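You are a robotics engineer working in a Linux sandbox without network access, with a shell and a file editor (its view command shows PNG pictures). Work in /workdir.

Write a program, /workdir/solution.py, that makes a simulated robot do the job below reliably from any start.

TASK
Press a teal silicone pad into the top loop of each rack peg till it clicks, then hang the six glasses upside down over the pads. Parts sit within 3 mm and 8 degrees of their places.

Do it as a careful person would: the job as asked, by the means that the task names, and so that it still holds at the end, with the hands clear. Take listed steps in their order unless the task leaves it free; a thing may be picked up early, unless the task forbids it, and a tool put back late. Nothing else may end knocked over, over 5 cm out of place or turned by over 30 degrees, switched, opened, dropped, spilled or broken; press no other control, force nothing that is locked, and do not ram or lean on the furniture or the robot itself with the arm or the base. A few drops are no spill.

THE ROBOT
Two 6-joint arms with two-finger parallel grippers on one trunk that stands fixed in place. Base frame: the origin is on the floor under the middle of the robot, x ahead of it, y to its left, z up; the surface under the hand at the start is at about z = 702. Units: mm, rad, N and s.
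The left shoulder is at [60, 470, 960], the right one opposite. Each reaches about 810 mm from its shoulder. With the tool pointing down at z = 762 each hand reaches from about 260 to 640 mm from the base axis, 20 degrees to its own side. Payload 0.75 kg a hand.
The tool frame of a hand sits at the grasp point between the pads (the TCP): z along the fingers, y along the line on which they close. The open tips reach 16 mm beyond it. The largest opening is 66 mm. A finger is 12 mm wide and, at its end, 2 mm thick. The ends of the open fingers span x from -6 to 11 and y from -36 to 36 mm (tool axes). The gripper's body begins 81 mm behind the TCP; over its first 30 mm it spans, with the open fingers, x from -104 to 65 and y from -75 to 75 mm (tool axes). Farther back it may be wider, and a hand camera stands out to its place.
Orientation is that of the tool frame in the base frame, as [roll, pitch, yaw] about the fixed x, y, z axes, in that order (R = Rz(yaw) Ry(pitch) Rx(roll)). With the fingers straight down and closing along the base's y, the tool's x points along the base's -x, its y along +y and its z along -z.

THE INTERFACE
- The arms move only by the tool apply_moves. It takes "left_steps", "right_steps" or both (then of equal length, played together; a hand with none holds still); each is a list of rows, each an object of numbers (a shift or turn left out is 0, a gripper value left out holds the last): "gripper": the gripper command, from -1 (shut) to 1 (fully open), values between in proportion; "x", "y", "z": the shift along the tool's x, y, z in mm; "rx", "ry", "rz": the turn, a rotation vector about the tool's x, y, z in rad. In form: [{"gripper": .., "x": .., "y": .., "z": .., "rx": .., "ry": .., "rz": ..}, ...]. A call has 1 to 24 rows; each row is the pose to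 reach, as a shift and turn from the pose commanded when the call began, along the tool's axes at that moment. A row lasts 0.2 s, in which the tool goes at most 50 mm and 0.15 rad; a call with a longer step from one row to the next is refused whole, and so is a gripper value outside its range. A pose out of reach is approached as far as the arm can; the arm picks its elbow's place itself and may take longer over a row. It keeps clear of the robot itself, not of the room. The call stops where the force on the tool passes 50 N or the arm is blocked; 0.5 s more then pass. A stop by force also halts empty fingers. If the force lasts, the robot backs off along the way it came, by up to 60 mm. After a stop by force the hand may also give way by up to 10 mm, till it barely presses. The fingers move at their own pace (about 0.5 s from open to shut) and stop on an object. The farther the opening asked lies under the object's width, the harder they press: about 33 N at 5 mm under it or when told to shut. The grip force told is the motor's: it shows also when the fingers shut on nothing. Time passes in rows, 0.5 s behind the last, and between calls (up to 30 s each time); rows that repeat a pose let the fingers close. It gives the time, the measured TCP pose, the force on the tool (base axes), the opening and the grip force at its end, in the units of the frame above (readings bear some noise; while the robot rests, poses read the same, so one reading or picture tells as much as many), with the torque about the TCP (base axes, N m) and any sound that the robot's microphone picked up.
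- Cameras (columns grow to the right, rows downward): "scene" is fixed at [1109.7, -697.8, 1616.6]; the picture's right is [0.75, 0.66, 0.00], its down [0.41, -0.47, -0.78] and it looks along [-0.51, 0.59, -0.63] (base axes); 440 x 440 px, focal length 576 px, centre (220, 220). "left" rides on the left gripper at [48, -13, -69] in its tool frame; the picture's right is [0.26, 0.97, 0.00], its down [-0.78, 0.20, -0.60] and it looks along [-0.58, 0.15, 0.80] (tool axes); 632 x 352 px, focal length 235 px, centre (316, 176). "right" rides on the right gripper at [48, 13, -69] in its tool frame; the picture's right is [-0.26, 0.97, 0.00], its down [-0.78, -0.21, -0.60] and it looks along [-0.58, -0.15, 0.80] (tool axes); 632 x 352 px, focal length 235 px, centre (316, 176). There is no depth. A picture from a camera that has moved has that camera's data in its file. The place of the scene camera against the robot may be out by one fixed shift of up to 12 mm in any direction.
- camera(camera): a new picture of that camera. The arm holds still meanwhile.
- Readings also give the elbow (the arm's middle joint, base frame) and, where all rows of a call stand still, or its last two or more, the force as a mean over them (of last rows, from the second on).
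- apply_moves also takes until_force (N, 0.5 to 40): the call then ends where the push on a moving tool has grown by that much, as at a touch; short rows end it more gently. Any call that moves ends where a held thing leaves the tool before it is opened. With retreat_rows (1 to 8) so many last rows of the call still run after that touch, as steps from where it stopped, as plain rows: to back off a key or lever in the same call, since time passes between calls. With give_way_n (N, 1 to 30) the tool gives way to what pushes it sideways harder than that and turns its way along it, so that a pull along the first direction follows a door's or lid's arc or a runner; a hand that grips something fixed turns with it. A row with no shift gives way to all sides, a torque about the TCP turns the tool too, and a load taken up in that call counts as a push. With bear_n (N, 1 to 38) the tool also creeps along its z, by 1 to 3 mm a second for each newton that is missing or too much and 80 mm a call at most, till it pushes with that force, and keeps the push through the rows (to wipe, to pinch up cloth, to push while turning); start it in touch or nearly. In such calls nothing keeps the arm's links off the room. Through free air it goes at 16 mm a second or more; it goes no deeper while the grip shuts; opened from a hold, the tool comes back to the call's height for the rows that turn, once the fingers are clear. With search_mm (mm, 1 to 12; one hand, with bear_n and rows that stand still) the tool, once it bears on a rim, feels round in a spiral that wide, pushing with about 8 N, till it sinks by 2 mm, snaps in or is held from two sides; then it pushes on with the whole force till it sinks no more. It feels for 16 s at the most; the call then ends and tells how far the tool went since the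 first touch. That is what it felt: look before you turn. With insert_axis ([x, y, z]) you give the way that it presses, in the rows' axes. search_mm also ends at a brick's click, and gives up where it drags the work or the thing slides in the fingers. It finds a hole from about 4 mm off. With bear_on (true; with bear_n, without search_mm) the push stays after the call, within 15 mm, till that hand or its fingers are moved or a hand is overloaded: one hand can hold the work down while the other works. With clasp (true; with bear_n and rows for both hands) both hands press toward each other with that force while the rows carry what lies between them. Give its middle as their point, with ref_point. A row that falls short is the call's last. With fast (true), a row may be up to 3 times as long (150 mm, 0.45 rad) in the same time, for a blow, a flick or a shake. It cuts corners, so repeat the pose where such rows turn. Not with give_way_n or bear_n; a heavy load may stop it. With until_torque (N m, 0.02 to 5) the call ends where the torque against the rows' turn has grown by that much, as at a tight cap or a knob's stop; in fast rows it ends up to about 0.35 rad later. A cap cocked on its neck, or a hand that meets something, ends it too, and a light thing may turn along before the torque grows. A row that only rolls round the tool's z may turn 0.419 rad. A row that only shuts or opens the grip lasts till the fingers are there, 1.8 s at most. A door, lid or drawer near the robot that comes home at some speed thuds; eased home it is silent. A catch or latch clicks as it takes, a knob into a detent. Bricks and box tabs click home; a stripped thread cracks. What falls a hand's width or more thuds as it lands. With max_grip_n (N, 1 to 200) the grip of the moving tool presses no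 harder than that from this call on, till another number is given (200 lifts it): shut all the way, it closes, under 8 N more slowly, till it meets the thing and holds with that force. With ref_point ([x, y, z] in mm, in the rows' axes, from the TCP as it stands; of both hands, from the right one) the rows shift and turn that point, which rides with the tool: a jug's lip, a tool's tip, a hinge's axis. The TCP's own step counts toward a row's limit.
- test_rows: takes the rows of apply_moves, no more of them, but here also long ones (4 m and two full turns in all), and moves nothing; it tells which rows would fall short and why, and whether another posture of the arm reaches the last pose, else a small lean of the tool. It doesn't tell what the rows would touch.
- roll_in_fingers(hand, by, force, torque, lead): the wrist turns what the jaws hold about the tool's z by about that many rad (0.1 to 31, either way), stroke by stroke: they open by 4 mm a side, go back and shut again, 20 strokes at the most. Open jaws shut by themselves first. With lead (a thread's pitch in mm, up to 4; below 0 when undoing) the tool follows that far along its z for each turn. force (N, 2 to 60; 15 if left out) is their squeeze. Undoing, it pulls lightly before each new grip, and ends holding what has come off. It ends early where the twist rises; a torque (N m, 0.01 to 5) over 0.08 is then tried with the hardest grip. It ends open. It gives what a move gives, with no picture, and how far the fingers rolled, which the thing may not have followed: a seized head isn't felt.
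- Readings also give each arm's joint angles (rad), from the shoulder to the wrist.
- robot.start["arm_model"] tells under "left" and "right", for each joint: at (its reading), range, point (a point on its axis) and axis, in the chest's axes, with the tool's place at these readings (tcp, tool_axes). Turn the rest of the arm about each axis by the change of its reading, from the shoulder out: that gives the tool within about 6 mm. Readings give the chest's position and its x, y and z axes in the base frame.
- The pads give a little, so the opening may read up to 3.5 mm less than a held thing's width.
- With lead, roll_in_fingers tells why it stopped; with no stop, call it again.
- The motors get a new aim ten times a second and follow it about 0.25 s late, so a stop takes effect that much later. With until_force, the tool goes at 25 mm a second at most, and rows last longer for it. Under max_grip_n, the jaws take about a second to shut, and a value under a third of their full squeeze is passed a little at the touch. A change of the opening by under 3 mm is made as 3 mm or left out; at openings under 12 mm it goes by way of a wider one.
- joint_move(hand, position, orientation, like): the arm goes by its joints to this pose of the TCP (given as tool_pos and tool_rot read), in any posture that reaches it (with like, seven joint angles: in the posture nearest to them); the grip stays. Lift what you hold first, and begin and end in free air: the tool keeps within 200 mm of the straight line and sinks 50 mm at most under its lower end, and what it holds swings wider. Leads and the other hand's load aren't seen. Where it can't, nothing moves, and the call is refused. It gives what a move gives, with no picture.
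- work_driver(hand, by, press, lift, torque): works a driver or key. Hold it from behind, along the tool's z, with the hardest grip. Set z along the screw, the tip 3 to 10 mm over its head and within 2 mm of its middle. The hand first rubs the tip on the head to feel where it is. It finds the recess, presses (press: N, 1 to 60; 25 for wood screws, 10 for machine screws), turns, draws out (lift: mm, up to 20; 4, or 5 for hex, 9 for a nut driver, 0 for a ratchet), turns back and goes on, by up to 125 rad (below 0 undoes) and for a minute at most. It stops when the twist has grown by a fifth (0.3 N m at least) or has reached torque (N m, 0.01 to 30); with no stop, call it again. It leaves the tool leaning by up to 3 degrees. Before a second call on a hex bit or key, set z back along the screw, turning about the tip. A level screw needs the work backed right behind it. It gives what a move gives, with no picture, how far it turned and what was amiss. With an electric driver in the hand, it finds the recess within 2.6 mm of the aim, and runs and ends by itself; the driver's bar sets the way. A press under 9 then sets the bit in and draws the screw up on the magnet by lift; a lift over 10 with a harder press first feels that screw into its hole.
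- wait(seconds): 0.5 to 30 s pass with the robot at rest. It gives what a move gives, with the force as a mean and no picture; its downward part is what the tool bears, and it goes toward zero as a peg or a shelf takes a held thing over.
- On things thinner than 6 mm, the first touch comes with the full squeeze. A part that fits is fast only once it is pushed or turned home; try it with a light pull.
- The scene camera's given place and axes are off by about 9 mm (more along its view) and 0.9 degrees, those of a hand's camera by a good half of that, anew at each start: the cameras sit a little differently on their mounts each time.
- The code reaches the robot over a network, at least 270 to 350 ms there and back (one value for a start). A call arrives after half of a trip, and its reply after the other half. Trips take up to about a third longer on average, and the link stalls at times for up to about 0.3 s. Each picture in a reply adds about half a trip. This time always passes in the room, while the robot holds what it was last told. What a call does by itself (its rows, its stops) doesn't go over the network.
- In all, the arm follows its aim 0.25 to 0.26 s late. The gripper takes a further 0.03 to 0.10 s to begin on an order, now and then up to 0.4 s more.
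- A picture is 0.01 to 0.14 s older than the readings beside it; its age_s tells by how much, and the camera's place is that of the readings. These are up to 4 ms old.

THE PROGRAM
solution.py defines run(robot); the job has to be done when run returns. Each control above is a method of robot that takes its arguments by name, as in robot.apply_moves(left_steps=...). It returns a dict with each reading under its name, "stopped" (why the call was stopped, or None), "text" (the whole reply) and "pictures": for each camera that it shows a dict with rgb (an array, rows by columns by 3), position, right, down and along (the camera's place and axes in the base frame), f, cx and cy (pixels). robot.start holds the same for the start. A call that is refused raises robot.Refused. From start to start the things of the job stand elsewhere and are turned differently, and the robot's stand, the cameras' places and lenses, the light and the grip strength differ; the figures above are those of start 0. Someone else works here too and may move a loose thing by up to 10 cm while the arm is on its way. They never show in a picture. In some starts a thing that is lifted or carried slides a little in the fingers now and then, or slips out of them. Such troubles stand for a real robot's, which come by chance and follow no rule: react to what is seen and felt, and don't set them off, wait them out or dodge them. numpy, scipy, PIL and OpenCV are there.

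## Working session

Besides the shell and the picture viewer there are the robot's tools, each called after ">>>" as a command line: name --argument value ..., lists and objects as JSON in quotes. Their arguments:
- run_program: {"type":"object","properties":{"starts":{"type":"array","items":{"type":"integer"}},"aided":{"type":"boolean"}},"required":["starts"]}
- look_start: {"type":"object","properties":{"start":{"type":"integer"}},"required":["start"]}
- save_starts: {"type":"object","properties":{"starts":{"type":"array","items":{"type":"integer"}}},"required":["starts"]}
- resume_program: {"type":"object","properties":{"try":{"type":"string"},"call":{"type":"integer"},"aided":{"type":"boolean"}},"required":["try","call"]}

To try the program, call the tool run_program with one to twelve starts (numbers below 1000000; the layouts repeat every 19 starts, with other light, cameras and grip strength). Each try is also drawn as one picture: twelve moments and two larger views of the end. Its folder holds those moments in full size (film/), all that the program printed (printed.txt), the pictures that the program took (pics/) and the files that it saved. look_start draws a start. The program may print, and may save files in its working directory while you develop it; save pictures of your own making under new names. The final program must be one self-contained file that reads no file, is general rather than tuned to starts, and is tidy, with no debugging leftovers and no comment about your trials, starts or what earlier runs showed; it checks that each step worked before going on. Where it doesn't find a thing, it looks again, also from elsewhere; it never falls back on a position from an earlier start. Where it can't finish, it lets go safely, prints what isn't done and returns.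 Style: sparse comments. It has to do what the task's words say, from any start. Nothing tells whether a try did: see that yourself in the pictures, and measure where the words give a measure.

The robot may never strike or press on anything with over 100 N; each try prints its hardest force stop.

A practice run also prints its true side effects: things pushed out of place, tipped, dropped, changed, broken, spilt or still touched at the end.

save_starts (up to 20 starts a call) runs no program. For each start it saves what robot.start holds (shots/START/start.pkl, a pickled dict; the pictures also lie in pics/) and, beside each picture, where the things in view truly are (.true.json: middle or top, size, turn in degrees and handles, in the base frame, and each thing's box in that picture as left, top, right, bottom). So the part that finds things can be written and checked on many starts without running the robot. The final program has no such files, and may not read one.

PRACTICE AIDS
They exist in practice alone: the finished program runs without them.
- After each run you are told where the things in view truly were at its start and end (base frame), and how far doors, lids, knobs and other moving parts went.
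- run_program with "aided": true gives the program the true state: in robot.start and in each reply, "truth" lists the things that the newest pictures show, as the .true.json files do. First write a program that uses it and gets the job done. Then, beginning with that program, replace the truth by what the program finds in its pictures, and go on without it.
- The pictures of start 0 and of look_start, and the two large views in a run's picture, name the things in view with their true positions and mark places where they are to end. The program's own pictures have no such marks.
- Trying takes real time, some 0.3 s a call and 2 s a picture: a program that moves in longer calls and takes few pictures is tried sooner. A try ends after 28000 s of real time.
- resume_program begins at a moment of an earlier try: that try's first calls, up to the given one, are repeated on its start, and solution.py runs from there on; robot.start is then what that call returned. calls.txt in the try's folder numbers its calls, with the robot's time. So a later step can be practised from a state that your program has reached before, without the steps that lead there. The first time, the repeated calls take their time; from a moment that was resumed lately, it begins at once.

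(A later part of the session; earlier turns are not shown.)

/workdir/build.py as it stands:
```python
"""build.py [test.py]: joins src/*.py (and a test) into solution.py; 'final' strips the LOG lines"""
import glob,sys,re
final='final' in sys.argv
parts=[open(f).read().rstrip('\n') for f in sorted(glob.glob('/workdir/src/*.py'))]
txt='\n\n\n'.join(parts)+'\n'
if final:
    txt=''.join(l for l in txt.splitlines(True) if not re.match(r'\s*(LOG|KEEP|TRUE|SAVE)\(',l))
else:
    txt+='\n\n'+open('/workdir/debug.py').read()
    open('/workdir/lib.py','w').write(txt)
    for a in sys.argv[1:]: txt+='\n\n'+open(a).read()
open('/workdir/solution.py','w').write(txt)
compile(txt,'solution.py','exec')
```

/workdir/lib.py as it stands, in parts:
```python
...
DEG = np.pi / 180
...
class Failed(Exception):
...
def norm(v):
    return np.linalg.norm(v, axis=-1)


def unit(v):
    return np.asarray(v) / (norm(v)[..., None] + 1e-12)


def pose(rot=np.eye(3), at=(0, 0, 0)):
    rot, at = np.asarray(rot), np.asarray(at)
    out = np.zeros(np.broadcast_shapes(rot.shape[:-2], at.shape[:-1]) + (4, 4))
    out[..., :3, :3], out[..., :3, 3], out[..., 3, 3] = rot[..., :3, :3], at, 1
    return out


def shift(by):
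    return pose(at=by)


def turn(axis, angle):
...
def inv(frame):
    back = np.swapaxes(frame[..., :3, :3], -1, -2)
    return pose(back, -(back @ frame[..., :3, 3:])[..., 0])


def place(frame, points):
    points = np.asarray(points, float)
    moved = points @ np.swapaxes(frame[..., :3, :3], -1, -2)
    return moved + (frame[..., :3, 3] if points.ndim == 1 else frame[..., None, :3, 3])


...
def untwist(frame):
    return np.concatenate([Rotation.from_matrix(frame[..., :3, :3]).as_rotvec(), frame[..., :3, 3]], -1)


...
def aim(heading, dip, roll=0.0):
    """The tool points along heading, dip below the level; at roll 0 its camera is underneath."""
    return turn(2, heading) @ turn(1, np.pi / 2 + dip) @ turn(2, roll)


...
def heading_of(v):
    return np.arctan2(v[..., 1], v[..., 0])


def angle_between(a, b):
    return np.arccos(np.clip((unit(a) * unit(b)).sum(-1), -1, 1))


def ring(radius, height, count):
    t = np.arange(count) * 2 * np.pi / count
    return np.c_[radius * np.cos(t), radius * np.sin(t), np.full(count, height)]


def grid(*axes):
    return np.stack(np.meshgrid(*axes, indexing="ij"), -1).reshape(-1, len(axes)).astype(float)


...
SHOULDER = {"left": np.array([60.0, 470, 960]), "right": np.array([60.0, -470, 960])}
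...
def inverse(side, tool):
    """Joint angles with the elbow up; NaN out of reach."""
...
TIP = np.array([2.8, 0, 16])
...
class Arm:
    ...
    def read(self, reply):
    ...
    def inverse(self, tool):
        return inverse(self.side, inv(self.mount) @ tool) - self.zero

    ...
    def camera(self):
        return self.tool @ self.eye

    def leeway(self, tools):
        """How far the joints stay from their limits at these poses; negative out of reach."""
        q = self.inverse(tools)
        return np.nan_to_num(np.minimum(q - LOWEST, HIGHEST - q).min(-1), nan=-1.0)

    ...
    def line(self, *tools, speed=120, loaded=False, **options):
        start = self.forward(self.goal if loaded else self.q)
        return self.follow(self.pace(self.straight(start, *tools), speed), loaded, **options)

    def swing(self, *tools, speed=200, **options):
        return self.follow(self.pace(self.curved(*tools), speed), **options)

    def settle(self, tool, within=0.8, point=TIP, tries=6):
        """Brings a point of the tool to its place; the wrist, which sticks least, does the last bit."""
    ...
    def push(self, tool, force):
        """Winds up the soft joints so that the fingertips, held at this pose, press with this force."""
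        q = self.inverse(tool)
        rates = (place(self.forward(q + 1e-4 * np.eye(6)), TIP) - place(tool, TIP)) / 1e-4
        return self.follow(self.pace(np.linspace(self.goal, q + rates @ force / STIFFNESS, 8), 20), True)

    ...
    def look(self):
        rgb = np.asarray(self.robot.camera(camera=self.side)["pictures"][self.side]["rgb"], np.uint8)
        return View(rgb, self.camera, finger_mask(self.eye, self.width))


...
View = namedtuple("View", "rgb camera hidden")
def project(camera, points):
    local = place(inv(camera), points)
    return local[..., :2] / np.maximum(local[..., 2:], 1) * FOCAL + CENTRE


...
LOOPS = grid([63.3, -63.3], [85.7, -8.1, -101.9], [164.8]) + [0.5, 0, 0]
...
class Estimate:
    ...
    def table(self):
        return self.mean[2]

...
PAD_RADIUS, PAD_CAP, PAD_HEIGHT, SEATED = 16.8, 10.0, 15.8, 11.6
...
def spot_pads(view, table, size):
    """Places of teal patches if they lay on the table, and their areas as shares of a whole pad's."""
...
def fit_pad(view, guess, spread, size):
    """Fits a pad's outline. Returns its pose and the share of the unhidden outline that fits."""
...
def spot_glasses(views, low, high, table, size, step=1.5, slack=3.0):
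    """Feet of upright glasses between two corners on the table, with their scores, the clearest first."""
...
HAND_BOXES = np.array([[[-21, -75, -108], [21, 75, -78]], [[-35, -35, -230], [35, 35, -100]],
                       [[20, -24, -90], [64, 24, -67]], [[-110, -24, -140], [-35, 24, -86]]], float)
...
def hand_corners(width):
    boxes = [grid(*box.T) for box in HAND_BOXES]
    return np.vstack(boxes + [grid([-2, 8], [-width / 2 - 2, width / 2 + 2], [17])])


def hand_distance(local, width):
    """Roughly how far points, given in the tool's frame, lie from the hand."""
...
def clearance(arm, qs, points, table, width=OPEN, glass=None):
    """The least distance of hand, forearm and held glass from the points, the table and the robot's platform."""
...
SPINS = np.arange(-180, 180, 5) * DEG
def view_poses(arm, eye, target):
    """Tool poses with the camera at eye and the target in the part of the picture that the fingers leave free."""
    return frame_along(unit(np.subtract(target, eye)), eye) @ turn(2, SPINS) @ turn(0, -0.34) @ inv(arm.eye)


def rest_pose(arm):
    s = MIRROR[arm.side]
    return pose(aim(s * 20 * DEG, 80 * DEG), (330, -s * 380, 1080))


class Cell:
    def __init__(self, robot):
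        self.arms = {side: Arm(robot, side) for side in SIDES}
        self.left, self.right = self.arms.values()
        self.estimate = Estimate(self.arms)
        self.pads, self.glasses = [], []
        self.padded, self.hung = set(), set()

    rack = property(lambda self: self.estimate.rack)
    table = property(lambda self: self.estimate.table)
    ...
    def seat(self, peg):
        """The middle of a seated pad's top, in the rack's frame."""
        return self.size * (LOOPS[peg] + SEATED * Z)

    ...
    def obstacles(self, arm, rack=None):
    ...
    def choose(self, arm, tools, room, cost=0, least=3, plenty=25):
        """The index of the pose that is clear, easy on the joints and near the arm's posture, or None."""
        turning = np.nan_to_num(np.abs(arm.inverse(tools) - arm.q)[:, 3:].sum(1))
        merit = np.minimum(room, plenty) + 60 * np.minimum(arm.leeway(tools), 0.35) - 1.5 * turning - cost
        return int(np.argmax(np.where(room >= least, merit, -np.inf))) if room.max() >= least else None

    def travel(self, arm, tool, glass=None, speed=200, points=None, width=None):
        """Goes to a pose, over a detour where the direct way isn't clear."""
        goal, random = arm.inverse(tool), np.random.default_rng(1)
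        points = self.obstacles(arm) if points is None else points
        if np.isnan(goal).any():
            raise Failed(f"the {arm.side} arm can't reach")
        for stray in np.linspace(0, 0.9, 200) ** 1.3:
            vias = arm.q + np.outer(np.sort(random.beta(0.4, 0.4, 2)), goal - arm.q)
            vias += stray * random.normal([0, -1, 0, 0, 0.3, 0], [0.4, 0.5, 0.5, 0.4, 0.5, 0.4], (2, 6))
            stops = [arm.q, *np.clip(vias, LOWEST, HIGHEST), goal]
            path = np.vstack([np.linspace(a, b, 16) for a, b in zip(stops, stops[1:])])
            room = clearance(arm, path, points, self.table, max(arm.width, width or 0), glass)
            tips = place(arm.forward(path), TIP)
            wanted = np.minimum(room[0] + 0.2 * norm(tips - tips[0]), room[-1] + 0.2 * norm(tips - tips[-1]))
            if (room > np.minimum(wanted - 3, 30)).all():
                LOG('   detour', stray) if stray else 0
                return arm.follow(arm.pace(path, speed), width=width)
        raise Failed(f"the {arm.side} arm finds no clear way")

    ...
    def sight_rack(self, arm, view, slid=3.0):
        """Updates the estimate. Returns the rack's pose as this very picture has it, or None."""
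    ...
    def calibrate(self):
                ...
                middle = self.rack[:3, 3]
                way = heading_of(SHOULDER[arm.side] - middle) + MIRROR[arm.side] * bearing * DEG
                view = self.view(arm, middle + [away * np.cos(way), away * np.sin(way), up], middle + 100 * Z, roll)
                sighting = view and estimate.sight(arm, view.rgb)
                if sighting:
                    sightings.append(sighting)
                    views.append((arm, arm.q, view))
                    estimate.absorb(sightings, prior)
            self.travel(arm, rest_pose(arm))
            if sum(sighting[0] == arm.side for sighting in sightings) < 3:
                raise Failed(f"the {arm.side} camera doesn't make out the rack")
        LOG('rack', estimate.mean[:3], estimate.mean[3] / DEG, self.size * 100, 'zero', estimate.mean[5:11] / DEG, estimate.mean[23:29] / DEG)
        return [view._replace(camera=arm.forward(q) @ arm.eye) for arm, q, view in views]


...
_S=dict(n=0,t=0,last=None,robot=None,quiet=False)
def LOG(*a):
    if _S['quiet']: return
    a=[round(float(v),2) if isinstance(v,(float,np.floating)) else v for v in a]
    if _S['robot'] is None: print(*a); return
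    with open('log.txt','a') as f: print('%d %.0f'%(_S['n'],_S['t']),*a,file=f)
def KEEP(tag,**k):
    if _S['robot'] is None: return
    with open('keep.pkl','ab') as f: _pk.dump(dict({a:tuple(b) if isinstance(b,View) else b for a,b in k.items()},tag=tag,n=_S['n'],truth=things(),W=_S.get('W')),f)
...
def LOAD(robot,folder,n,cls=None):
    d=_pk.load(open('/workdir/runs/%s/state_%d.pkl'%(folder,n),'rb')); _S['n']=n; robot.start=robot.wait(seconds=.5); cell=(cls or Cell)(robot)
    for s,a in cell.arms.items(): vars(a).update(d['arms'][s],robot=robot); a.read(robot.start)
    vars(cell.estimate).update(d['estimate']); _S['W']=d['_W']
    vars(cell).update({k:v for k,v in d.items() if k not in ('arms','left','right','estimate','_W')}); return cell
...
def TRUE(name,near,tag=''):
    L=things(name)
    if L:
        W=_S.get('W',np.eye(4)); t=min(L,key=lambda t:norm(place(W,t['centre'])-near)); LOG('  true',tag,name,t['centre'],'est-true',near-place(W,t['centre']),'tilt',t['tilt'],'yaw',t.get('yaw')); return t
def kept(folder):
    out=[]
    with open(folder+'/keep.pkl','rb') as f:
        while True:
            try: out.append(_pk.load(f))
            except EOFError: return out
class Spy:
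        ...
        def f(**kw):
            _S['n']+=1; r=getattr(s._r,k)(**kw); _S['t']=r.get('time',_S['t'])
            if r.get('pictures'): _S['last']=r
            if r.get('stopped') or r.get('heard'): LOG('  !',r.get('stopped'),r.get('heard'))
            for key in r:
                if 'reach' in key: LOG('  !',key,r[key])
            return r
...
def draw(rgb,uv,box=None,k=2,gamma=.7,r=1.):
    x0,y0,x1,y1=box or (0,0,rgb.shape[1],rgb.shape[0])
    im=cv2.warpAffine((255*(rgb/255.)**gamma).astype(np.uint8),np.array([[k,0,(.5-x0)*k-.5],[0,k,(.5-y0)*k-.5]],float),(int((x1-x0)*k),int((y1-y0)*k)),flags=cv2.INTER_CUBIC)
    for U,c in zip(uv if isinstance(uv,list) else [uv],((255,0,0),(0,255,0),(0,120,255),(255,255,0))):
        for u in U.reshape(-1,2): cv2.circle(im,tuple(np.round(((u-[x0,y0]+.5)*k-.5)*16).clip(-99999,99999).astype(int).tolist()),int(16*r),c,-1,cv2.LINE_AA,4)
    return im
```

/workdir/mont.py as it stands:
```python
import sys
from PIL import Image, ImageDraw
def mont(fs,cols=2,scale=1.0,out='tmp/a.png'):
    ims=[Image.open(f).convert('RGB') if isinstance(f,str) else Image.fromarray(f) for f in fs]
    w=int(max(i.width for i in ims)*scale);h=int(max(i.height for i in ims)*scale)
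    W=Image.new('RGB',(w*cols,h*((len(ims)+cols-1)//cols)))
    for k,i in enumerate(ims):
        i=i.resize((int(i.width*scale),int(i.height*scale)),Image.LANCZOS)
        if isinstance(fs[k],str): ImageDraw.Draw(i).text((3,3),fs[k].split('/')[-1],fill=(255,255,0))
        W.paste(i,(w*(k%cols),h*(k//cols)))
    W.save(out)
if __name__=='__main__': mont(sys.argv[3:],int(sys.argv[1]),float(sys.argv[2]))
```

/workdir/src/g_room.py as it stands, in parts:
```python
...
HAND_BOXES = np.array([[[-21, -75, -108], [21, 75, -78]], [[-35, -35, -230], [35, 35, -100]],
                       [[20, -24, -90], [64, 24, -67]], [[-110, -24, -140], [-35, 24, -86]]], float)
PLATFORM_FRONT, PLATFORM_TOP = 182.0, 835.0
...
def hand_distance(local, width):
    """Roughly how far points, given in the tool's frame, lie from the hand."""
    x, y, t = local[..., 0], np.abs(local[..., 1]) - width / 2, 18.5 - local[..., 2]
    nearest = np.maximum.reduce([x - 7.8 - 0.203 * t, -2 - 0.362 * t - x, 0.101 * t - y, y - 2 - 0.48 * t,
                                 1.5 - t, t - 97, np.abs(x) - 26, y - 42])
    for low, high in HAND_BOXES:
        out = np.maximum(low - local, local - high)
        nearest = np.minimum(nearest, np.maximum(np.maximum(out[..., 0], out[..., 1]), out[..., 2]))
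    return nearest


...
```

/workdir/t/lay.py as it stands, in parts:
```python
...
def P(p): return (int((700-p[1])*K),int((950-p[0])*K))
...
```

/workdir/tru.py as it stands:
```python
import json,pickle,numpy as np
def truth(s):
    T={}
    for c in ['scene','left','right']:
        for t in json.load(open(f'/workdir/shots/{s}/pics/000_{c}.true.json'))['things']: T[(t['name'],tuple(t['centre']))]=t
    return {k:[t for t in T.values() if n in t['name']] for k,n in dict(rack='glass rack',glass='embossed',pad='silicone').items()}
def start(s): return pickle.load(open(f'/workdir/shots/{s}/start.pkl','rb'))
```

```bash
cd /workdir && python - <<'E'
p='src/h_cell.py'; s=open(p).read()
s=s.replace('''def rest_pose(arm):''','''def off_rack(racks, spots):
    """How far spots on the table lie outside the rack's base."""
    return norm(np.maximum(np.abs(place(inv(racks), spots)[..., :2]) - (55, 100), 0)) - 32


def nearest(spots, others):
    """For each spot, the level distance to the nearest of the others."""
    gaps = np.asarray(spots)[..., None, :2] - np.reshape(others, (-1, 3))[:, :2]
    return norm(gaps).min(-1, initial=1e3)


def rest_pose(arm):''')
s+='''
    def spot_loose_pads(self, views):
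        seats, spots, found = place(self.rack, [self.seat(peg) for peg in range(6)]), [], []
        for view in views:
            eye = view.camera[:3, 3]
            spots += [spot for spot, share in spot_pads(view, self.table, self.size) if 0.6 < share < 1.35
                      and all(norm(np.cross(seats[peg] - eye, unit(spot - eye))) > 25 for peg in self.padded)]
        spots = np.reshape(spots, (-1, 3))
        while len(spots):
            gaps = norm(spots[:, None] - spots)
            gaps = gaps[np.argmax((gaps < 12).sum(1))]
            found.append(np.median(spots[gaps < 12], 0))
            spots = spots[gaps > 28]
        return found

    def spot_loose_glasses(self, views):
        found = spot_glasses(views, (150, -350), (900, 750), self.table, self.size)
        LOG('  glasses', [(round(float(f[1]), 2), round(float(f[2]), 1)) for f in found[:9]])
        return [spot for spot, score, _ in found if score > 0.27 and off_rack(self.rack, spot) > 22]

    def survey(self, views=(), near=(300, 0, 0)):
        """Looks over the table from more and more places, till all loose pads and glasses are found."""
        views, wanted = list(views), (6 - len(self.padded), 6 - len(self.hung))
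        targets = grid([270, 450, 650], [-430, -230, -30, 130, 320, 510], [self.table + 50])
        targets = targets[np.argsort(nearest(targets, near))]
        for group in [[]] + np.array_split(targets, 6):
            for target in group:
                arm = self.left if target[1] > 0 else self.right
                out = (target - SHOULDER[arm.side]) * [1, 1, 0]
                views += filter(None, [self.view(arm, target - unit(out) * max(norm(out) - 470, 0) + 340 * Z, target)])
            pads, glasses = self.spot_loose_pads(views), self.spot_loose_glasses(views) if views else []
            if len(pads) >= wanted[0] and len(glasses) >= wanted[1]:
                break
        self.pads, self.glasses = pads[:wanted[0]], glasses[:wanted[1]]
        LOG('survey', len(views), 'pads', np.reshape(pads, (-1, 3))[:, :2].round().tolist(), 'glasses', np.reshape(glasses, (-1, 3))[:, :2].round().tolist())
'''
s=s.replace('''        goal, random = arm.inverse(tool), np.random.default_rng(1)
''','''        if self.at_work not in (arm, None):
            idle, self.at_work = self.at_work, None
            self.travel(idle, rest_pose(idle))
        self.at_work = arm
        goal, random = arm.inverse(tool), np.random.default_rng(1)
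''').replace('''        self.padded, self.hung = set(), set()
''','''        self.padded, self.hung = set(), set()
        self.at_work = None
''').replace("            self.travel(arm, rest_pose(arm))\n            if sum","            if sum")
s=s.replace("if self.at_work not in (arm, None):","if self.at_work not in (arm.side, None):").replace("idle, self.at_work = self.at_work, None","idle, self.at_work = self.arms[self.at_work], None").replace("self.at_work = arm\n","self.at_work = arm.side\n")
open(p,'w').write(s)
E
cat > src/i_pads.py <<'E'
# ---- Handling pads

def pad_grips(cell, spot):
    """Tool poses that take a pad by its cap, and how far each of them leans."""
    spin, lean = grid(SPINS[::2], np.array([0, 15, -15, 30, -30, 42, -42]) * DEG).T
    tools = shift(spot - cell.size * PAD_CAP / 2 * Z) @ turn(2, spin) @ turn(1, np.pi - lean) @ shift(3 * Z - TIP)
    return tools, np.abs(lean)


def choose_low(cell, arm, tools, width, cost=0):
    """The best of these poses that can also be come at from straight above, or None."""
    room = np.minimum(cell.room(arm, tools, width), cell.room(arm, shift(60 * Z) @ tools, width))
    best = cell.choose(arm, tools, room, cost)
    return None if best is None else tools[best]


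def held_pad(cell, arm, view, guess):
    """The pad's pose in the tool's frame, or None if it isn't between the fingers."""
    seen, quality = fit_pad(view, arm.tool @ guess, (0.01, 0.06, 0.01, 2.5, 0.7, 1.5), cell.size)
    LOG('  held', untwist(inv(arm.tool @ guess) @ seen) * [57, 57, 57, 1, 1, 1], quality, arm.width)
    KEEP('held', view=view, seen=seen, size=cell.size)
    return inv(arm.tool) @ seen if quality > 0.5 and arm.width > 20 else None


def take_pad(cell, index):
    """Picks up a loose pad. Returns its pose in the tool's frame, or None after a new look at the table."""
    arm, spot = cell.right, cell.pads.pop(index)
    for _ in range(3):
        tools, lean = pad_grips(cell, spot)
        grip = choose_low(cell, arm, tools, 52, 50 * lean)
        if grip is None:
            raise Failed("a pad lies where the hand can't get at it")
        cell.travel(arm, shift(60 * Z) @ grip, width=52)
        view = arm.look()
        spots = [other for other in cell.spot_loose_pads([view]) if nearest(other, cell.pads) > 20] or [spot]
        guess = min(spots, key=lambda other: norm(other - spot))
        seen, quality = fit_pad(view, shift(guess), (0.01, 0.01, 0.01, 4, 4, 1), cell.size)
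        moved, spot = seen[:3, 3] - spot, seen[:3, 3]
        LOG('pad', spot, moved, quality, 'lean', angle_between(grip[:3, 2], -Z) / DEG)
        KEEP('pad', view=view, seen=seen, size=cell.size)
        if quality < 0.6:
            break
        if norm(moved) > 12:
            continue
        grip = shift(moved) @ grip
        arm.line(shift(25 * Z) @ grip, shift(1.5 * Z) @ grip, speed=70)
        arm.settle(grip, within=(0.9, 1.8, 0.9))
        held = inv(arm.tool) @ pose(turn(2, heading_of(arm.tool[:3, 1]) - np.pi / 2), spot)
        held[1, 3] = 0
        arm.grip(0)
        arm.line(shift(60 * Z) @ grip, speed=80)
        held = held_pad(cell, arm, arm.look(), held)
        if held is not None:
            return held
        if arm.width > 5:
            arm.line(shift(2 * Z) @ grip, speed=60)
            arm.grip(52)
            arm.line(shift(60 * Z) @ grip)
        break
    cell.survey(near=spot)
    return None


def put_pad_down(cell, held, spots):
    """Sets the held pad on the first of these spots that the hand can get at."""
    arm = cell.right
    for spot in spots:
        spot = np.r_[spot[:2], cell.table + cell.size * PAD_HEIGHT]
        tool = choose_low(cell, arm, shift(spot) @ turn(2, SPINS) @ inv(held), 48)
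        if tool is not None:
            cell.travel(arm, shift(60 * Z) @ tool)
            if arm.width < 20:
                return cell.survey(near=arm.tool[:3, 3])
            arm.line(shift(5 * Z) @ tool, speed=80)
            arm.line(shift(-Z) @ tool, speed=15)
            arm.grip(48)
            arm.line(shift(60 * Z) @ tool)
            return cell.pads.append(spot)
    raise Failed("there is no free place for a pad")


def press_pad(cell, held, peg):
    """Presses the held pad into a loop. Tells whether it clicked."""
    arm = cell.right
    tool = choose_low(cell, arm, cell.rack @ shift(cell.seat(peg)) @ turn(2, SPINS) @ inv(held), 46)
    if tool is None:
        raise Failed("a peg is out of reach")
    seated = inv(cell.rack) @ tool @ held
    cell.travel(arm, shift(60 * Z) @ tool)
    for attempt in range(4):
        arm.line(shift(14 * Z) @ tool, speed=60)
        view = arm.look()
        rack, held = cell.sight_rack(arm, view), held_pad(cell, arm, view, held)
        if held is None:
            return False
        tool = (cell.rack if rack is None else rack) @ seated @ inv(held)
        KEEP('press', view=view, rack=rack, size=cell.size)
        LOG('press', peg, 'miss', arm.settle(shift(9.5 * Z) @ tool, within=(0.6, 0.6, 1.5)))
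        arm.heard = ""
        arm.line(shift(3 * Z) @ tool, speed=12, loaded=True)
        for force in (4, 9, 14, 19, 24, 29, 34, 39):
            arm.push(tool, -force * Z)
            LOG('   push', force, (place(arm.tool, TIP) - place(tool, TIP)), arm.force, 'dq', (arm.goal - arm.q) * 1000, arm.width)
            KEEP('push', q=arm.q, goal=arm.goal, force=arm.force, want=force)
            if "snap" in arm.heard or arm.stopped:
                break
        arm.push(arm.tool, -2 * Z)
        if "snap" in arm.heard:
            arm.grip(46, loaded=True)
            arm.line(shift(45 * Z) @ tool, speed=80)
            cell.padded.add(peg)
            view = arm.look()
            rack = cell.sight_rack(arm, view)
            seen, quality = fit_pad(view, cell.rack @ seated, (0.1, 0.1, 0.01, 3, 3, 3), cell.size)
            LOG('  seated', untwist(inv((cell.rack if rack is None else rack) @ seated) @ seen) * [57, 57, 57, 1, 1, 1], quality)
            TRUE('silicone', seen[:3, 3] - 7.9 * Z)
            return True
    return False
E
cat > src/j_slide.py <<'E'
# ---- Sliding the rack by the post at its right end

POST = np.array([0, -127.2, 50])
POST_IN_TOOL = np.array([0, 0, -6.0])
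TRAIL = 230.0


def dragged(rack, stops, count=8):
    """Poses that the rack passes while its post is led through the stops; it trails as a cart does."""
    post, heading, poses = place(rack, POST), heading_of(rack[:3, 1]), []
    for stop in stops:
        share, back = np.linspace(0, 1, count)[:, None], heading_of(post - stop)
        headings = back + 2 * np.arctan(np.tan((heading - back) / 2) * np.exp(-share * norm(stop - post) / TRAIL))
        poses.append(pose(turn(2, headings - np.pi / 2), post + share[..., None] * (stop - post)) @ shift(-POST))
        post, heading = stop, headings[-1]
    return np.swapaxes(np.concatenate(poses), 0, 1)


def plan_slide(cell):
    """A way that brings all pegs within the right arm's reach, over the part of the table next to the robot."""
    rack, shoulder = cell.rack, SHOULDER["right"]
    inward, onward, reach, bearing = grid([0, 20, 50, 100], [25, 50], [300, 320, 340], np.arange(30, 61, 3) * DEG).T
    via = place(rack, POST - np.outer(inward, X) - np.outer(onward, Y))
    goal = np.c_[shoulder[0] + reach * np.cos(bearing), shoulder[1] + reach * np.sin(bearing), via[:, 2]]
    ways = dragged(rack, (via, goal))
    base = place(ways, grid([-78, 78], [-122, 0, 122], [0])).reshape(len(ways), -1, 3)
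    before = place(inv(rack), base)
    cost = norm((place(ways[:, -1], LOOPS) - shoulder)[..., :2]).max(1) + 0.1 * (inward + onward)
    cost += 3 * np.maximum(255 - base[..., 0].min(1), 0) + 2 * np.maximum(320 - goal[:, 0], 0)
    cost += 3 * np.maximum(np.minimum(before[..., 0] + 90, -190 - before[..., 1]), 0).max(1)
    for spot in cell.glasses:
        cost += 25 * (off_rack(ways, spot).min(1) < min(60, off_rack(rack, spot) - 1))
    return ways[np.argmin(cost)]


def post_grip(cell, rack, pinch, like=None):
    """The clearest pose for the hand at the post, with its heading near that of the pose like."""
    arm = cell.right
    headings = heading_of(rack[:3, 1]) + np.arange(-70, 71, 2) * DEG
    tools = shift(place(rack, cell.size * POST)) @ aim(headings, 35 * DEG) @ shift(-pinch)
    points = cell.obstacles(arm, rack)
    local = place(inv(rack), points)
    points = points[(norm((local - cell.size * POST)[:, :2]) > 6) | (np.abs(local[:, 2] - 70) > 50)]
    cost = 0 if like is None else 12 * np.abs(headings - heading_of(like[:3, 2]))
    room = cell.room(arm, tools, arm.width, points=points)
    best = cell.choose(arm, tools, room, cost, least=0, plenty=14)
    if best is None:
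        raise Failed("the rack's post is out of reach")
    LOG('  post grip', headings[best] / DEG, room[best], arm.leeway(tools[best]))
    return tools[best]
E
python build.py; cat > t/o6.py <<'E'
import sys,time; sys.path.insert(0,'/workdir'); sys.path.insert(0,'/workdir/t')
from lib import *
import lib
from tru import truth,start
from lay import base,P
class R: pass
def fake(s):
    r=R(); r.start=start(s); c=Cell(r); T=truth(s); t=T['rack'][0]
    c.estimate.mean[:4]=*t['centre'][:2],t['foot_top_z'][0],(t['yaw']+90)*DEG
    c.glasses=[np.r_[g['centre'][:2],c.table] for g in T['glass']]; c.pads=[np.r_[g['centre'][:2],c.table+16] for g in T['pad']]
    for a in c.arms.values(): a.q=a.goal=a.inverse(rest_pose(a))
    return c
if __name__=='__main__':
  ims=[]; lib._S['quiet']=True
  for s in range(19):
    c=fake(s); way=plan_slide(c); im=base(s); out=np.vstack([ring(32,0,16)[i*4:i*4+5]+np.multiply(q,(55,100,0)) for i,q in enumerate(((1,1,0),(-1,1,0),(-1,-1,0),(1,-1,0)))])
    L=[]
    for p in list(c.pads):
        keep=c.pads; c.pads=[q for q in keep if q is not p]; T,lean=pad_grips(c,p); g=choose_low(c,c.right,T,52,50*lean); c.pads=keep; L.append(None if g is None else round(angle_between(g[:3,2],-Z)/DEG))
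    for w in way[[7,9,11,13,15]]: cv2.polylines(im,[np.array([P(b) for b in place(w,out)])],True,(200,150,0))
    c.pads=[]; H=[]; like=None
    for i,w in enumerate(way[[0,7,9,11,13,15]]):
        c.right.width=30 if i==0 else 4
        try: like=post_grip(c,w,POST_IN_TOOL,like); H.append('%.0f/%.2f'%(heading_of(like[:3,2])/DEG,c.right.leeway(like)))
        except Failed: H.append('--')
    print(s,way[-1][:2,3].round(),round(heading_of(way[-1][:3,0])/DEG),round(norm((place(way[-1],LOOPS)-SHOULDER['right'])[:,:2]).max()),*H,L)
    ims.append(im)
  from mont import mont
  mont(ims,4)
E
python t/o6.py
```

```text
0 [ 392. -215.] -35 521 77/0.13 78/0.37 79/0.42 85/0.36 93/0.24 93/0.06 [15, 0, 0, 0, 0, 0]
1 [ 411. -163.] -43 561 81/0.31 82/0.46 83/0.41 89/0.34 90/0.22 89/0.09 [0, 0, 15, 0, 0, 0]
2 [ 377. -178.] -22 536 -- 73/0.32 73/0.39 77/0.35 99/0.35 102/0.19 [0, 0, 15, 0, 30, 0]
3 [ 412. -195.] -47 540 88/0.17 71/0.32 71/0.39 72/0.36 88/0.27 91/0.05 [15, 0, 15, 0, 0, 0]
4 [ 404. -225.] -41 522 74/0.04 73/0.32 74/0.38 76/0.35 89/0.24 59/0.09 [0, 0, 0, 0, 30, 0]
5 [ 392. -215.] -34 521 76/0.04 75/0.34 75/0.41 76/0.35 95/0.30 94/0.08 [15, 30, 0, 15, 0, 0]
6 [ 393. -216.] -35 521 -- 65/0.30 66/0.37 72/0.36 92/0.31 93/0.08 [0, 30, 0, 15, 15, 0]
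7 [ 404. -225.] -42 522 79/0.15 80/0.37 81/0.41 87/0.35 88/0.17 62/0.08 [0, 0, 0, 0, 0, 0]
8 [ 413. -197.] -48 540 83/0.29 83/0.39 83/0.44 83/0.36 85/0.19 88/0.03 [0, 0, 30, 15, 0, 0]
9 [ 423. -209.] -55 537 77/0.36 77/0.37 77/0.43 78/0.39 80/0.19 -- [0, 0, 42, 0, 0, 0]
10 [ 385. -211.] -31 519 78/0.06 77/0.34 77/0.40 83/0.36 96/0.27 97/0.09 [0, 0, 0, 0, 15, 0]
11 [ 395. -218.] -36 521 86/0.19 87/0.42 87/0.46 87/0.36 92/0.24 92/0.08 [0, 0, 0, 0, 0, 0]
12 [ 399. -220.] -38 522 74/0.03 73/0.32 73/0.38 78/0.35 91/0.24 60/0.09 [15, 0, 0, 0, 0, 0]
13 [ 381. -180.] -25 537 79/0.05 78/0.34 79/0.40 81/0.36 100/0.34 99/0.16 [0, 30, 0, 15, 0, 0]
14 [ 393. -216.] -35 521 76/0.10 75/0.35 75/0.41 83/0.35 92/0.23 93/0.04 [0, 15, 0, None, 15, 0]
15 [ 403. -224.] -41 522 75/0.05 74/0.33 74/0.39 78/0.36 89/0.23 59/0.09 [15, 0, 0, 15, 0, 0]
16 [ 393. -216.] -35 521 80/0.12 81/0.36 81/0.41 85/0.36 93/0.24 93/0.05 [0, 0, 0, 0, 0, 15]
17 [ 394. -217.] -36 521 81/0.11 70/0.25 71/0.35 71/0.42 93/0.35 92/0.09 [0, 0, 0, 30, 0, 0]
18 [ 397. -219.] -37 522 84/0.20 85/0.41 86/0.45 90/0.35 91/0.20 91/0.04 [0, 0, 30, 0, 15, 15]
```

View /workdir/tmp/a.png

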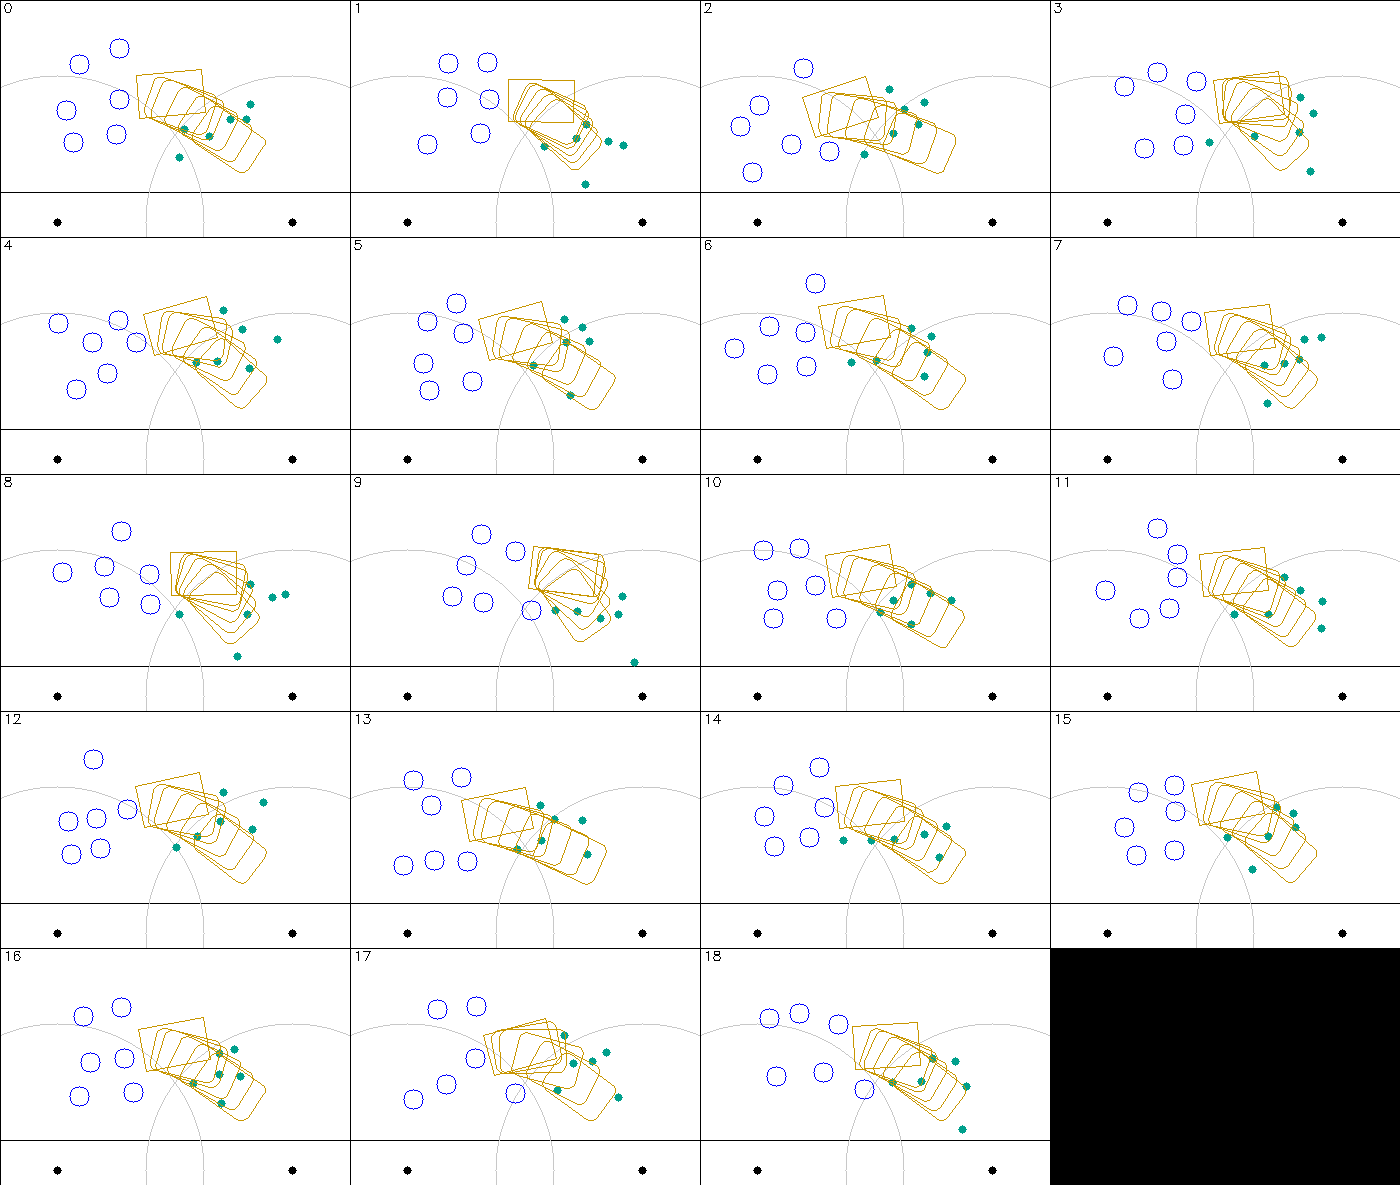

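```bash
cd /workdir && cat > t/o7.py <<'E'
from o6 import *
lib._S['quiet']=True
c=fake(2); c.pads=[]; c.glasses=[]; a=c.right
for hung in (set(),set(range(6))):
  c.hung=hung; c.padded=hung; pts=place(inv(c.rack),c.obstacles(a))
  for z,dip,d in ((50,35,-6),(50,35,2),(50,28,2),(60,25,2),(70,20,2),(70,30,2),(80,15,2)):
    post=np.array([0,-127,z]); p=pts[(norm((pts-post)[:,:2])>6)|(abs(pts[:,2]-70)>50)]
    T=shift(post)@aim(np.arange(40,141,10)*DEG,dip*DEG)@shift(-d*Z); D=hand_distance(place(inv(T),p),20)
    print(z,dip,d,D.min(1).round(),'table',place(T[0],hand_corners(20))[:,2].min().round(),p[D.argmin(1)][[0,2,5]].round().tolist())
c=fake(9); w=plan_slide(c)[-1]
for h in (50,60,70,80,90):
  for dip in (25,35):
    T=shift(place(w,POST))@aim(h*DEG,dip*DEG); print(h,dip,a.inverse(T),clearance(a,a.inverse(T)[None],np.zeros((1,3)),c.table))
E
cd t && python o7.py
```

```text
50 35 -6 [-7. -3.  3. 10. 10. 10. 10. 10.  4. -2. -7.] table 30.0 [[-46.0, -117.0, 93.0], [-46.0, -117.0, 93.0], [0.0, -123.0, 177.0]]
50 35 2 [-6.  1.  7. 13. 17. 17. 17. 13.  8.  2. -5.] table 35.0 [[-46.0, -117.0, 93.0], [-46.0, -117.0, 93.0], [0.0, -120.0, 200.0]]
50 28 2 [-2.  5. 11. 16. 19. 22. 20. 17. 11.  5. -2.] table 26.0 [[-44.0, -117.0, 80.0], [-44.0, -117.0, 80.0], [-44.0, -117.0, 80.0]]
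60 25 2 [-2.  6. 12. 17. 21. 24. 22. 18. 13.  6. -2.] table 31.0 [[-46.0, -117.0, 93.0], [-46.0, -117.0, 93.0], [-44.0, -117.0, 80.0]]
70 20 2 [ 1.  7. 14. 19. 23. 27. 24. 20. 14.  7.  1.] table 33.0 [[-46.0, -117.0, 93.0], [-47.0, -117.0, 106.0], [-46.0, -117.0, 93.0]]
70 30 2 [-3.  5. 11. 17. 21. 24. 21. 17. 12.  5. -2.] table 49.0 [[-47.0, -117.0, 106.0], [-47.0, -117.0, 106.0], [-46.0, -117.0, 93.0]]
80 15 2 [ 1.  9. 16. 22. 26. 29. 27. 22. 16. 10.  2.] table 36.0 [[-47.0, -117.0, 106.0], [-47.0, -117.0, 106.0], [-39.0, -117.0, 41.0]]
50 35 -6 [-12. -14. -14.  -7.  -1.   5.   0.  -6. -14. -13. -11.] table 30.0 [[-83.0, -136.0, 108.0], [-42.0, -138.0, 84.0], [-42.0, -138.0, 84.0]]
50 35 2 [-12. -15. -10.  -3.   3.   8.   4.  -2. -10. -15. -13.] table 35.0 [[-93.0, -128.0, 108.0], [-42.0, -138.0, 84.0], [-42.0, -138.0, 84.0]]
50 28 2 [ -8. -15.  -7.  -2.   4.  10.   5.  -2.  -8. -15.  -7.] table 26.0 [[-70.0, -143.0, 84.0], [-42.0, -138.0, 84.0], [-42.0, -138.0, 84.0]]
60 25 2 [-12. -13.  -7.   0.   5.   9.   5.   1.  -6. -13. -12.] table 31.0 [[-70.0, -143.0, 84.0], [-42.0, -138.0, 84.0], [32.0, -129.0, 84.0]]
70 20 2 [-15. -11.  -5.   1.   5.   8.   6.   2.  -4. -11. -15.] table 33.0 [[-70.0, -143.0, 84.0], [-42.0, -138.0, 84.0], [-31.0, -129.0, 84.0]]
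70 30 2 [ -7. -15.  -6.  -1.   4.   7.   5.  -1.  -6. -14.  -8.] table 49.0 [[-70.0, -141.0, 108.0], [-43.0, -136.0, 108.0], [-31.0, -129.0, 84.0]]
80 15 2 [-13. -11.  -4.   2.   7.   8.   7.   3.  -3. -11. -12.] table 36.0 [[-70.0, -141.0, 108.0], [-42.0, -138.0, 84.0], [-24.0, -116.0, 84.0]]
50 25 [0.33 0.8  2.7  2.65 1.45 2.96] [-7.52]
50 35 [0.39 0.61 2.71 2.7  1.12 3.05] [14.82]
60 25 [0.18 0.76 2.65 2.35 1.32 2.93] [-5.05]
60 35 [0.26 0.6  2.66 2.4  1.04 3.05] [21.68]
70 25 [0.09 0.74 2.57 2.07 1.21 2.99] [20.31]
70 35 [0.17 0.59 2.59 2.11 0.98 3.11] [32.03]
80 25 [0.04 0.72 2.47 1.81 1.15 3.09] [20.31]
80 35 [ 0.12  0.59  2.5   1.83  0.95 -3.08] [36.]
90 25 [ 0.03  0.72  2.37  1.57  1.13 -3.08] [20.31]
90 35 [ 0.09  0.6   2.4   1.57  0.95 -2.97] [36.]
```

```bash
cd /workdir && cat > t/e3.py <<'E'
def run(robot):
    robot=Spy(robot); c=LOAD(robot,'031_start9',77); L,R=c.left,c.right
    L.swing(pose(aim(-90*DEG,20*DEG,np.pi),(330,130,1130)))
    for i,roll in enumerate((180,90,270)):
        T=pose(aim(0,90*DEG,roll*DEG),(330,-100,960)); R.swing(T)
        t=place(T,-70*Z); V=view_poses(L,t+[0,260,0],t)@L.eye@turn(0,.3)@inv(L.eye); ok=L.leeway(V)>.1; V=V[ok]; L.swing(V[np.argmax((V@L.eye)[:,2,1])])
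        KEEP('hand',view=L.look(),tool=R.tool,width=R.width)
E
python build.py t/e3.py
```

```text
(no output)
```

>>> resume_program --try "031_start9" --call 77

```text
start 9: the program ran to its end; ended at 213 s after 15 calls; force stops 0; side effects: none; picture: runs/032_start9/film.png
truly, at the start (base frame, mm): embossed glass middle [459.0, 292.0, 764.0], turned -23.0 degrees; embossed glass middle [584.0, 236.0, 764.0], turned -82.0 degrees; embossed glass middle [435.0, 168.0, 764.0], turned -66.0 degrees; embossed glass middle [403.0, -25.0, 764.0], turned -168.0 degrees; embossed glass middle [708.0, 176.0, 764.0], turned 45.0 degrees; embossed glass middle [639.0, 39.0, 764.0], turned 82.0 degrees; silicone pad middle [406.0, -121.0, 720.0], turned 60.0 degrees; silicone pad middle [400.0, -209.0, 720.0], turned -142.0 degrees; silicone pad middle [198.0, -437.0, 720.0], turned -70.0 degrees; silicone pad middle [461.0, -389.0, 720.0], turned -159.0 degrees; silicone pad middle [387.0, -373.0, 720.0], turned 40.0 degrees; silicone pad middle [374.0, -303.0, 720.0], turned -49.0 degrees; glass rack middle [560.0, -154.0, 826.0], turned -97.0 degrees; drip tray middle [560.0, -154.0, 719.0], turned -97.0 degrees
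truly, at the end (base frame, mm): embossed glass middle [459.0, 292.0, 764.0], turned -23.0 degrees; embossed glass middle [584.0, 236.0, 764.0], turned -82.0 degrees; embossed glass middle [435.0, 168.0, 764.0], turned -66.0 degrees; embossed glass middle [403.0, -25.0, 764.0], turned -168.0 degrees; embossed glass middle [708.0, 176.0, 764.0], turned 45.0 degrees; embossed glass middle [639.0, 39.0, 764.0], turned 82.0 degrees; silicone pad middle [406.0, -121.0, 720.0], turned 60.0 degrees; silicone pad middle [400.0, -209.0, 720.0], turned -142.0 degrees; silicone pad middle [198.0, -437.0, 720.0], turned -70.0 degrees; silicone pad middle [461.0, -389.0, 720.0], turned -159.0 degrees; silicone pad middle [387.0, -373.0, 720.0], turned 40.0 degrees; silicone pad middle [374.0, -303.0, 720.0], turned -49.0 degrees; glass rack middle [560.0, -154.0, 826.0], turned -97.0 degrees; drip tray middle [560.0, -154.0, 719.0], turned -97.0 degrees
truly, parts that move: tea box flap turns from 0 (shut) to 160 (open) degrees: 109.4 at the start, 109.4 to 109.4 on the way, 109.4 at the end
```

```bash
cd /workdir && python - <<'E'
from lib import *
import glob
from mont import mont
ims=[]
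for k in kept(sorted(glob.glob('runs/*'))[-1]):
    v=View(*k['view']); T=k['tool']
    E=[np.linspace(a,b,12) for box in HAND_BOXES for a in grid(*box.T) for b in grid(*box.T) if (a!=b).sum()==1]
    F=[(x,s*(33+y),18.5-t) for t in range(0,97,6) for s in(-1,1) for x in (min(26,7.8+.203*t),max(-26,-2-.362*t)) for y in (.101*t,min(2+.48*t,42))]
    ims.append(draw(v.rgb,[project(v.camera,place(T,np.vstack(E))),project(v.camera,place(T,F))],(196,20,436,280),2,.5,.8)[::-1,::-1])
mont(ims,3)
E
```

```text
(no output)
```

View /workdir/tmp/a.png

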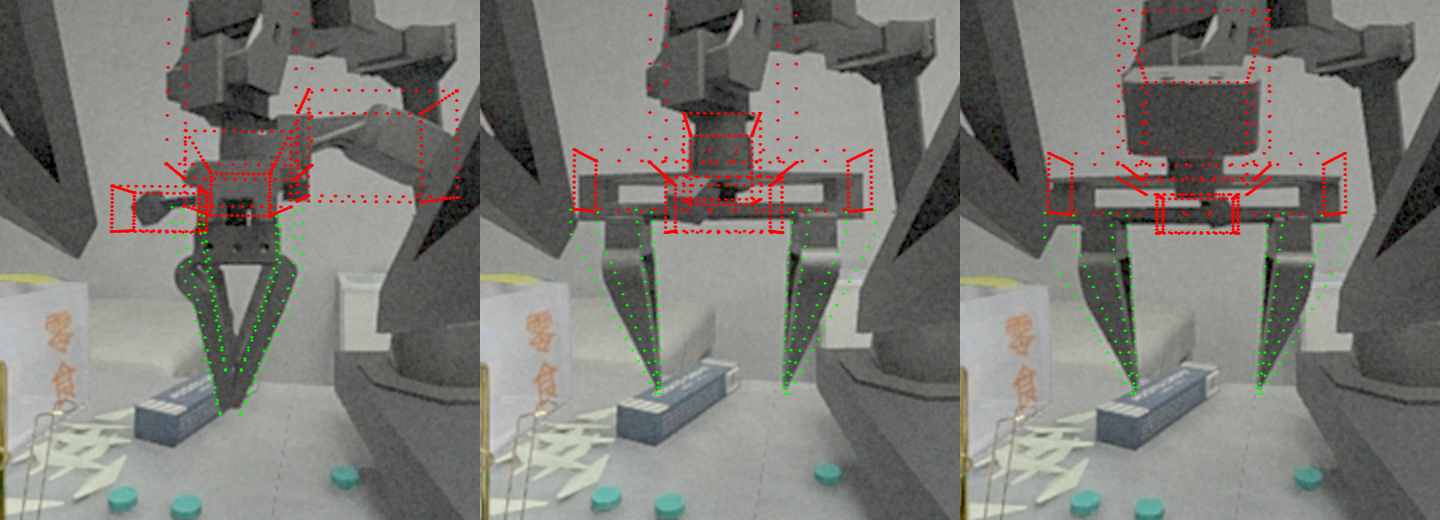

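```bash
cd /workdir && sed -i 's/y - 2 - 0.48 \* t/y - 2 - 0.45 * t/; s/y - 42\]/y - 30]/; s/\[\[-110, -24, -140\], \[-35, 24, -86\]\]/[[-107, -22, -140], [-35, 22, -87]]/; s/\[\[20, -24, -90\], \[64, 24, -67\]\]/[[20, -24, -88], [62, 24, -68]]/' src/g_room.py && python build.py && cat > t/o7.py <<'E'
from o6 import *
lib._S['quiet']=True
c=fake(2); c.pads=[]; c.glasses=[]; a=c.right
for hung in (set(),set(range(6))):
  c.hung=hung; c.padded=hung; pts=place(inv(c.rack),c.obstacles(a))
  for z,dip,d in ((55,36,2),(60,33,2),(65,31,2),(70,28,2),(80,22,2),(90,18,2),(65,31,-4)):
    post=np.array([0,-127,z]); p=pts[(norm((pts-post)[:,:2])>6)|(abs(pts[:,2]-z)>35)]
    T=shift(post)@aim(np.arange(40,141,10)*DEG,dip*DEG,np.pi)@shift(-d*Z); D=hand_distance(place(inv(T),p),20)
    print(z,dip,d,D.min(1).round(),'table',place(T[0],hand_corners(20))[:,2].min().round(),p[D.argmin(1)][[0,2,5]].round().tolist())
c=fake(9); w=plan_slide(c)[-1]
for h in (35,50,60,70):
  for z,dip in ((80,22),(65,31),):
    T=shift(place(w,POST+(z-50)*Z))@aim(h*DEG,dip*DEG,np.pi); print(h,dip,a.inverse(T),clearance(a,a.inverse(T)[None],np.zeros((1,3)),c.table))
E
cd t && python o7.py
```

```text
55 36 2 [-3.  4. 10. 15. 18. 19. 19. 15. 11.  5. -2.] table 21.0 [[-46.0, -117.0, 93.0], [-46.0, -117.0, 93.0], [0.0, -124.0, 146.0]]
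60 33 2 [-1.  6. 12. 17. 19. 19. 19. 17. 11.  6. -1.] table 19.0 [[-46.0, -117.0, 93.0], [-46.0, -117.0, 93.0], [0.0, -126.0, 100.0]]
65 31 2 [-1.  5. 11. 16. 21. 23. 21. 17. 12.  6. -1.] table 19.0 [[-47.0, -117.0, 106.0], [-47.0, -117.0, 106.0], [0.0, -123.0, 162.0]]
70 28 2 [-1.  7. 13. 18. 22. 24. 23. 19. 14.  7. -0.] table 17.0 [[-47.0, -117.0, 106.0], [-47.0, -117.0, 106.0], [-47.0, -117.0, 106.0]]
80 22 2 [ 2.  9. 15. 20. 20. 20. 20. 20. 16.  9.  2.] table 14.0 [[-47.0, -117.0, 106.0], [-49.0, -117.0, 119.0], [0.0, -125.0, 115.0]]
90 18 2 [ 3. 10. 17. 23. 26. 26. 26. 23. 18. 11.  3.] table 16.0 [[-49.0, -117.0, 119.0], [-49.0, -117.0, 119.0], [0.0, -124.0, 131.0]]
65 31 -4 [-2.  3.  9. 14. 19. 21. 20. 15.  9.  4. -2.] table 16.0 [[-46.0, -117.0, 93.0], [-47.0, -117.0, 106.0], [-46.0, -117.0, 93.0]]
55 36 2 [ -9.  -9.  -7.  -0.   4.   8.   4.  -0.  -7. -10. -10.] table 21.0 [[-93.0, -128.0, 108.0], [-42.0, -138.0, 84.0], [32.0, -129.0, 84.0]]
60 33 2 [ -7.  -9.  -6.  -1.   2.   5.   3.  -1.  -5. -10.  -7.] table 19.0 [[-70.0, -143.0, 84.0], [-42.0, -138.0, 84.0], [-31.0, -129.0, 84.0]]
65 31 2 [ -7.  -9.  -5.  -0.   4.   6.   5.   1.  -4. -10.  -7.] table 19.0 [[-70.0, -143.0, 84.0], [-42.0, -138.0, 84.0], [-31.0, -129.0, 84.0]]
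70 28 2 [ -7. -10.  -4.   1.   5.   7.   6.   2.  -3. -10.  -8.] table 17.0 [[-70.0, -143.0, 84.0], [-42.0, -138.0, 84.0], [-24.0, -116.0, 84.0]]
80 22 2 [ -7. -10.  -4.   3.   7.   8.   8.   4.  -3.  -9.  -8.] table 14.0 [[-56.0, -141.0, 108.0], [-43.0, -136.0, 108.0], [-24.0, -116.0, 84.0]]
90 18 2 [ -8. -10.  -2.   3.   7.  10.   8.   4.  -2. -10.  -8.] table 16.0 [[-56.0, -141.0, 108.0], [-43.0, -136.0, 108.0], [-24.0, -116.0, 84.0]]
65 31 -4 [-10.  -9.  -7.  -3.   1.   4.   2.  -2.  -7. -10. -11.] table 16.0 [[-93.0, -128.0, 108.0], [-42.0, -138.0, 84.0], [-31.0, -129.0, 84.0]]
35 22 [ 0.65  0.72  2.79 -3.1   1.55  0.01] [-14.9]
35 31 [ 0.65  0.61  2.77 -3.11  1.27  0.01] [-19.18]
50 22 [ 0.32  0.69  2.75  2.63  1.45 -0.16] [10.01]
50 31 [ 0.37  0.6   2.74  2.68  1.21 -0.1 ] [7.47]
60 22 [ 0.17  0.66  2.69  2.31  1.33 -0.17] [10.71]
60 31 [ 0.23  0.58  2.68  2.37  1.12 -0.1 ] [18.09]
70 22 [ 0.07  0.64  2.6   2.03  1.23 -0.1 ] [13.38]
70 31 [ 0.14  0.57  2.6   2.07  1.05 -0.04] [18.09]
```

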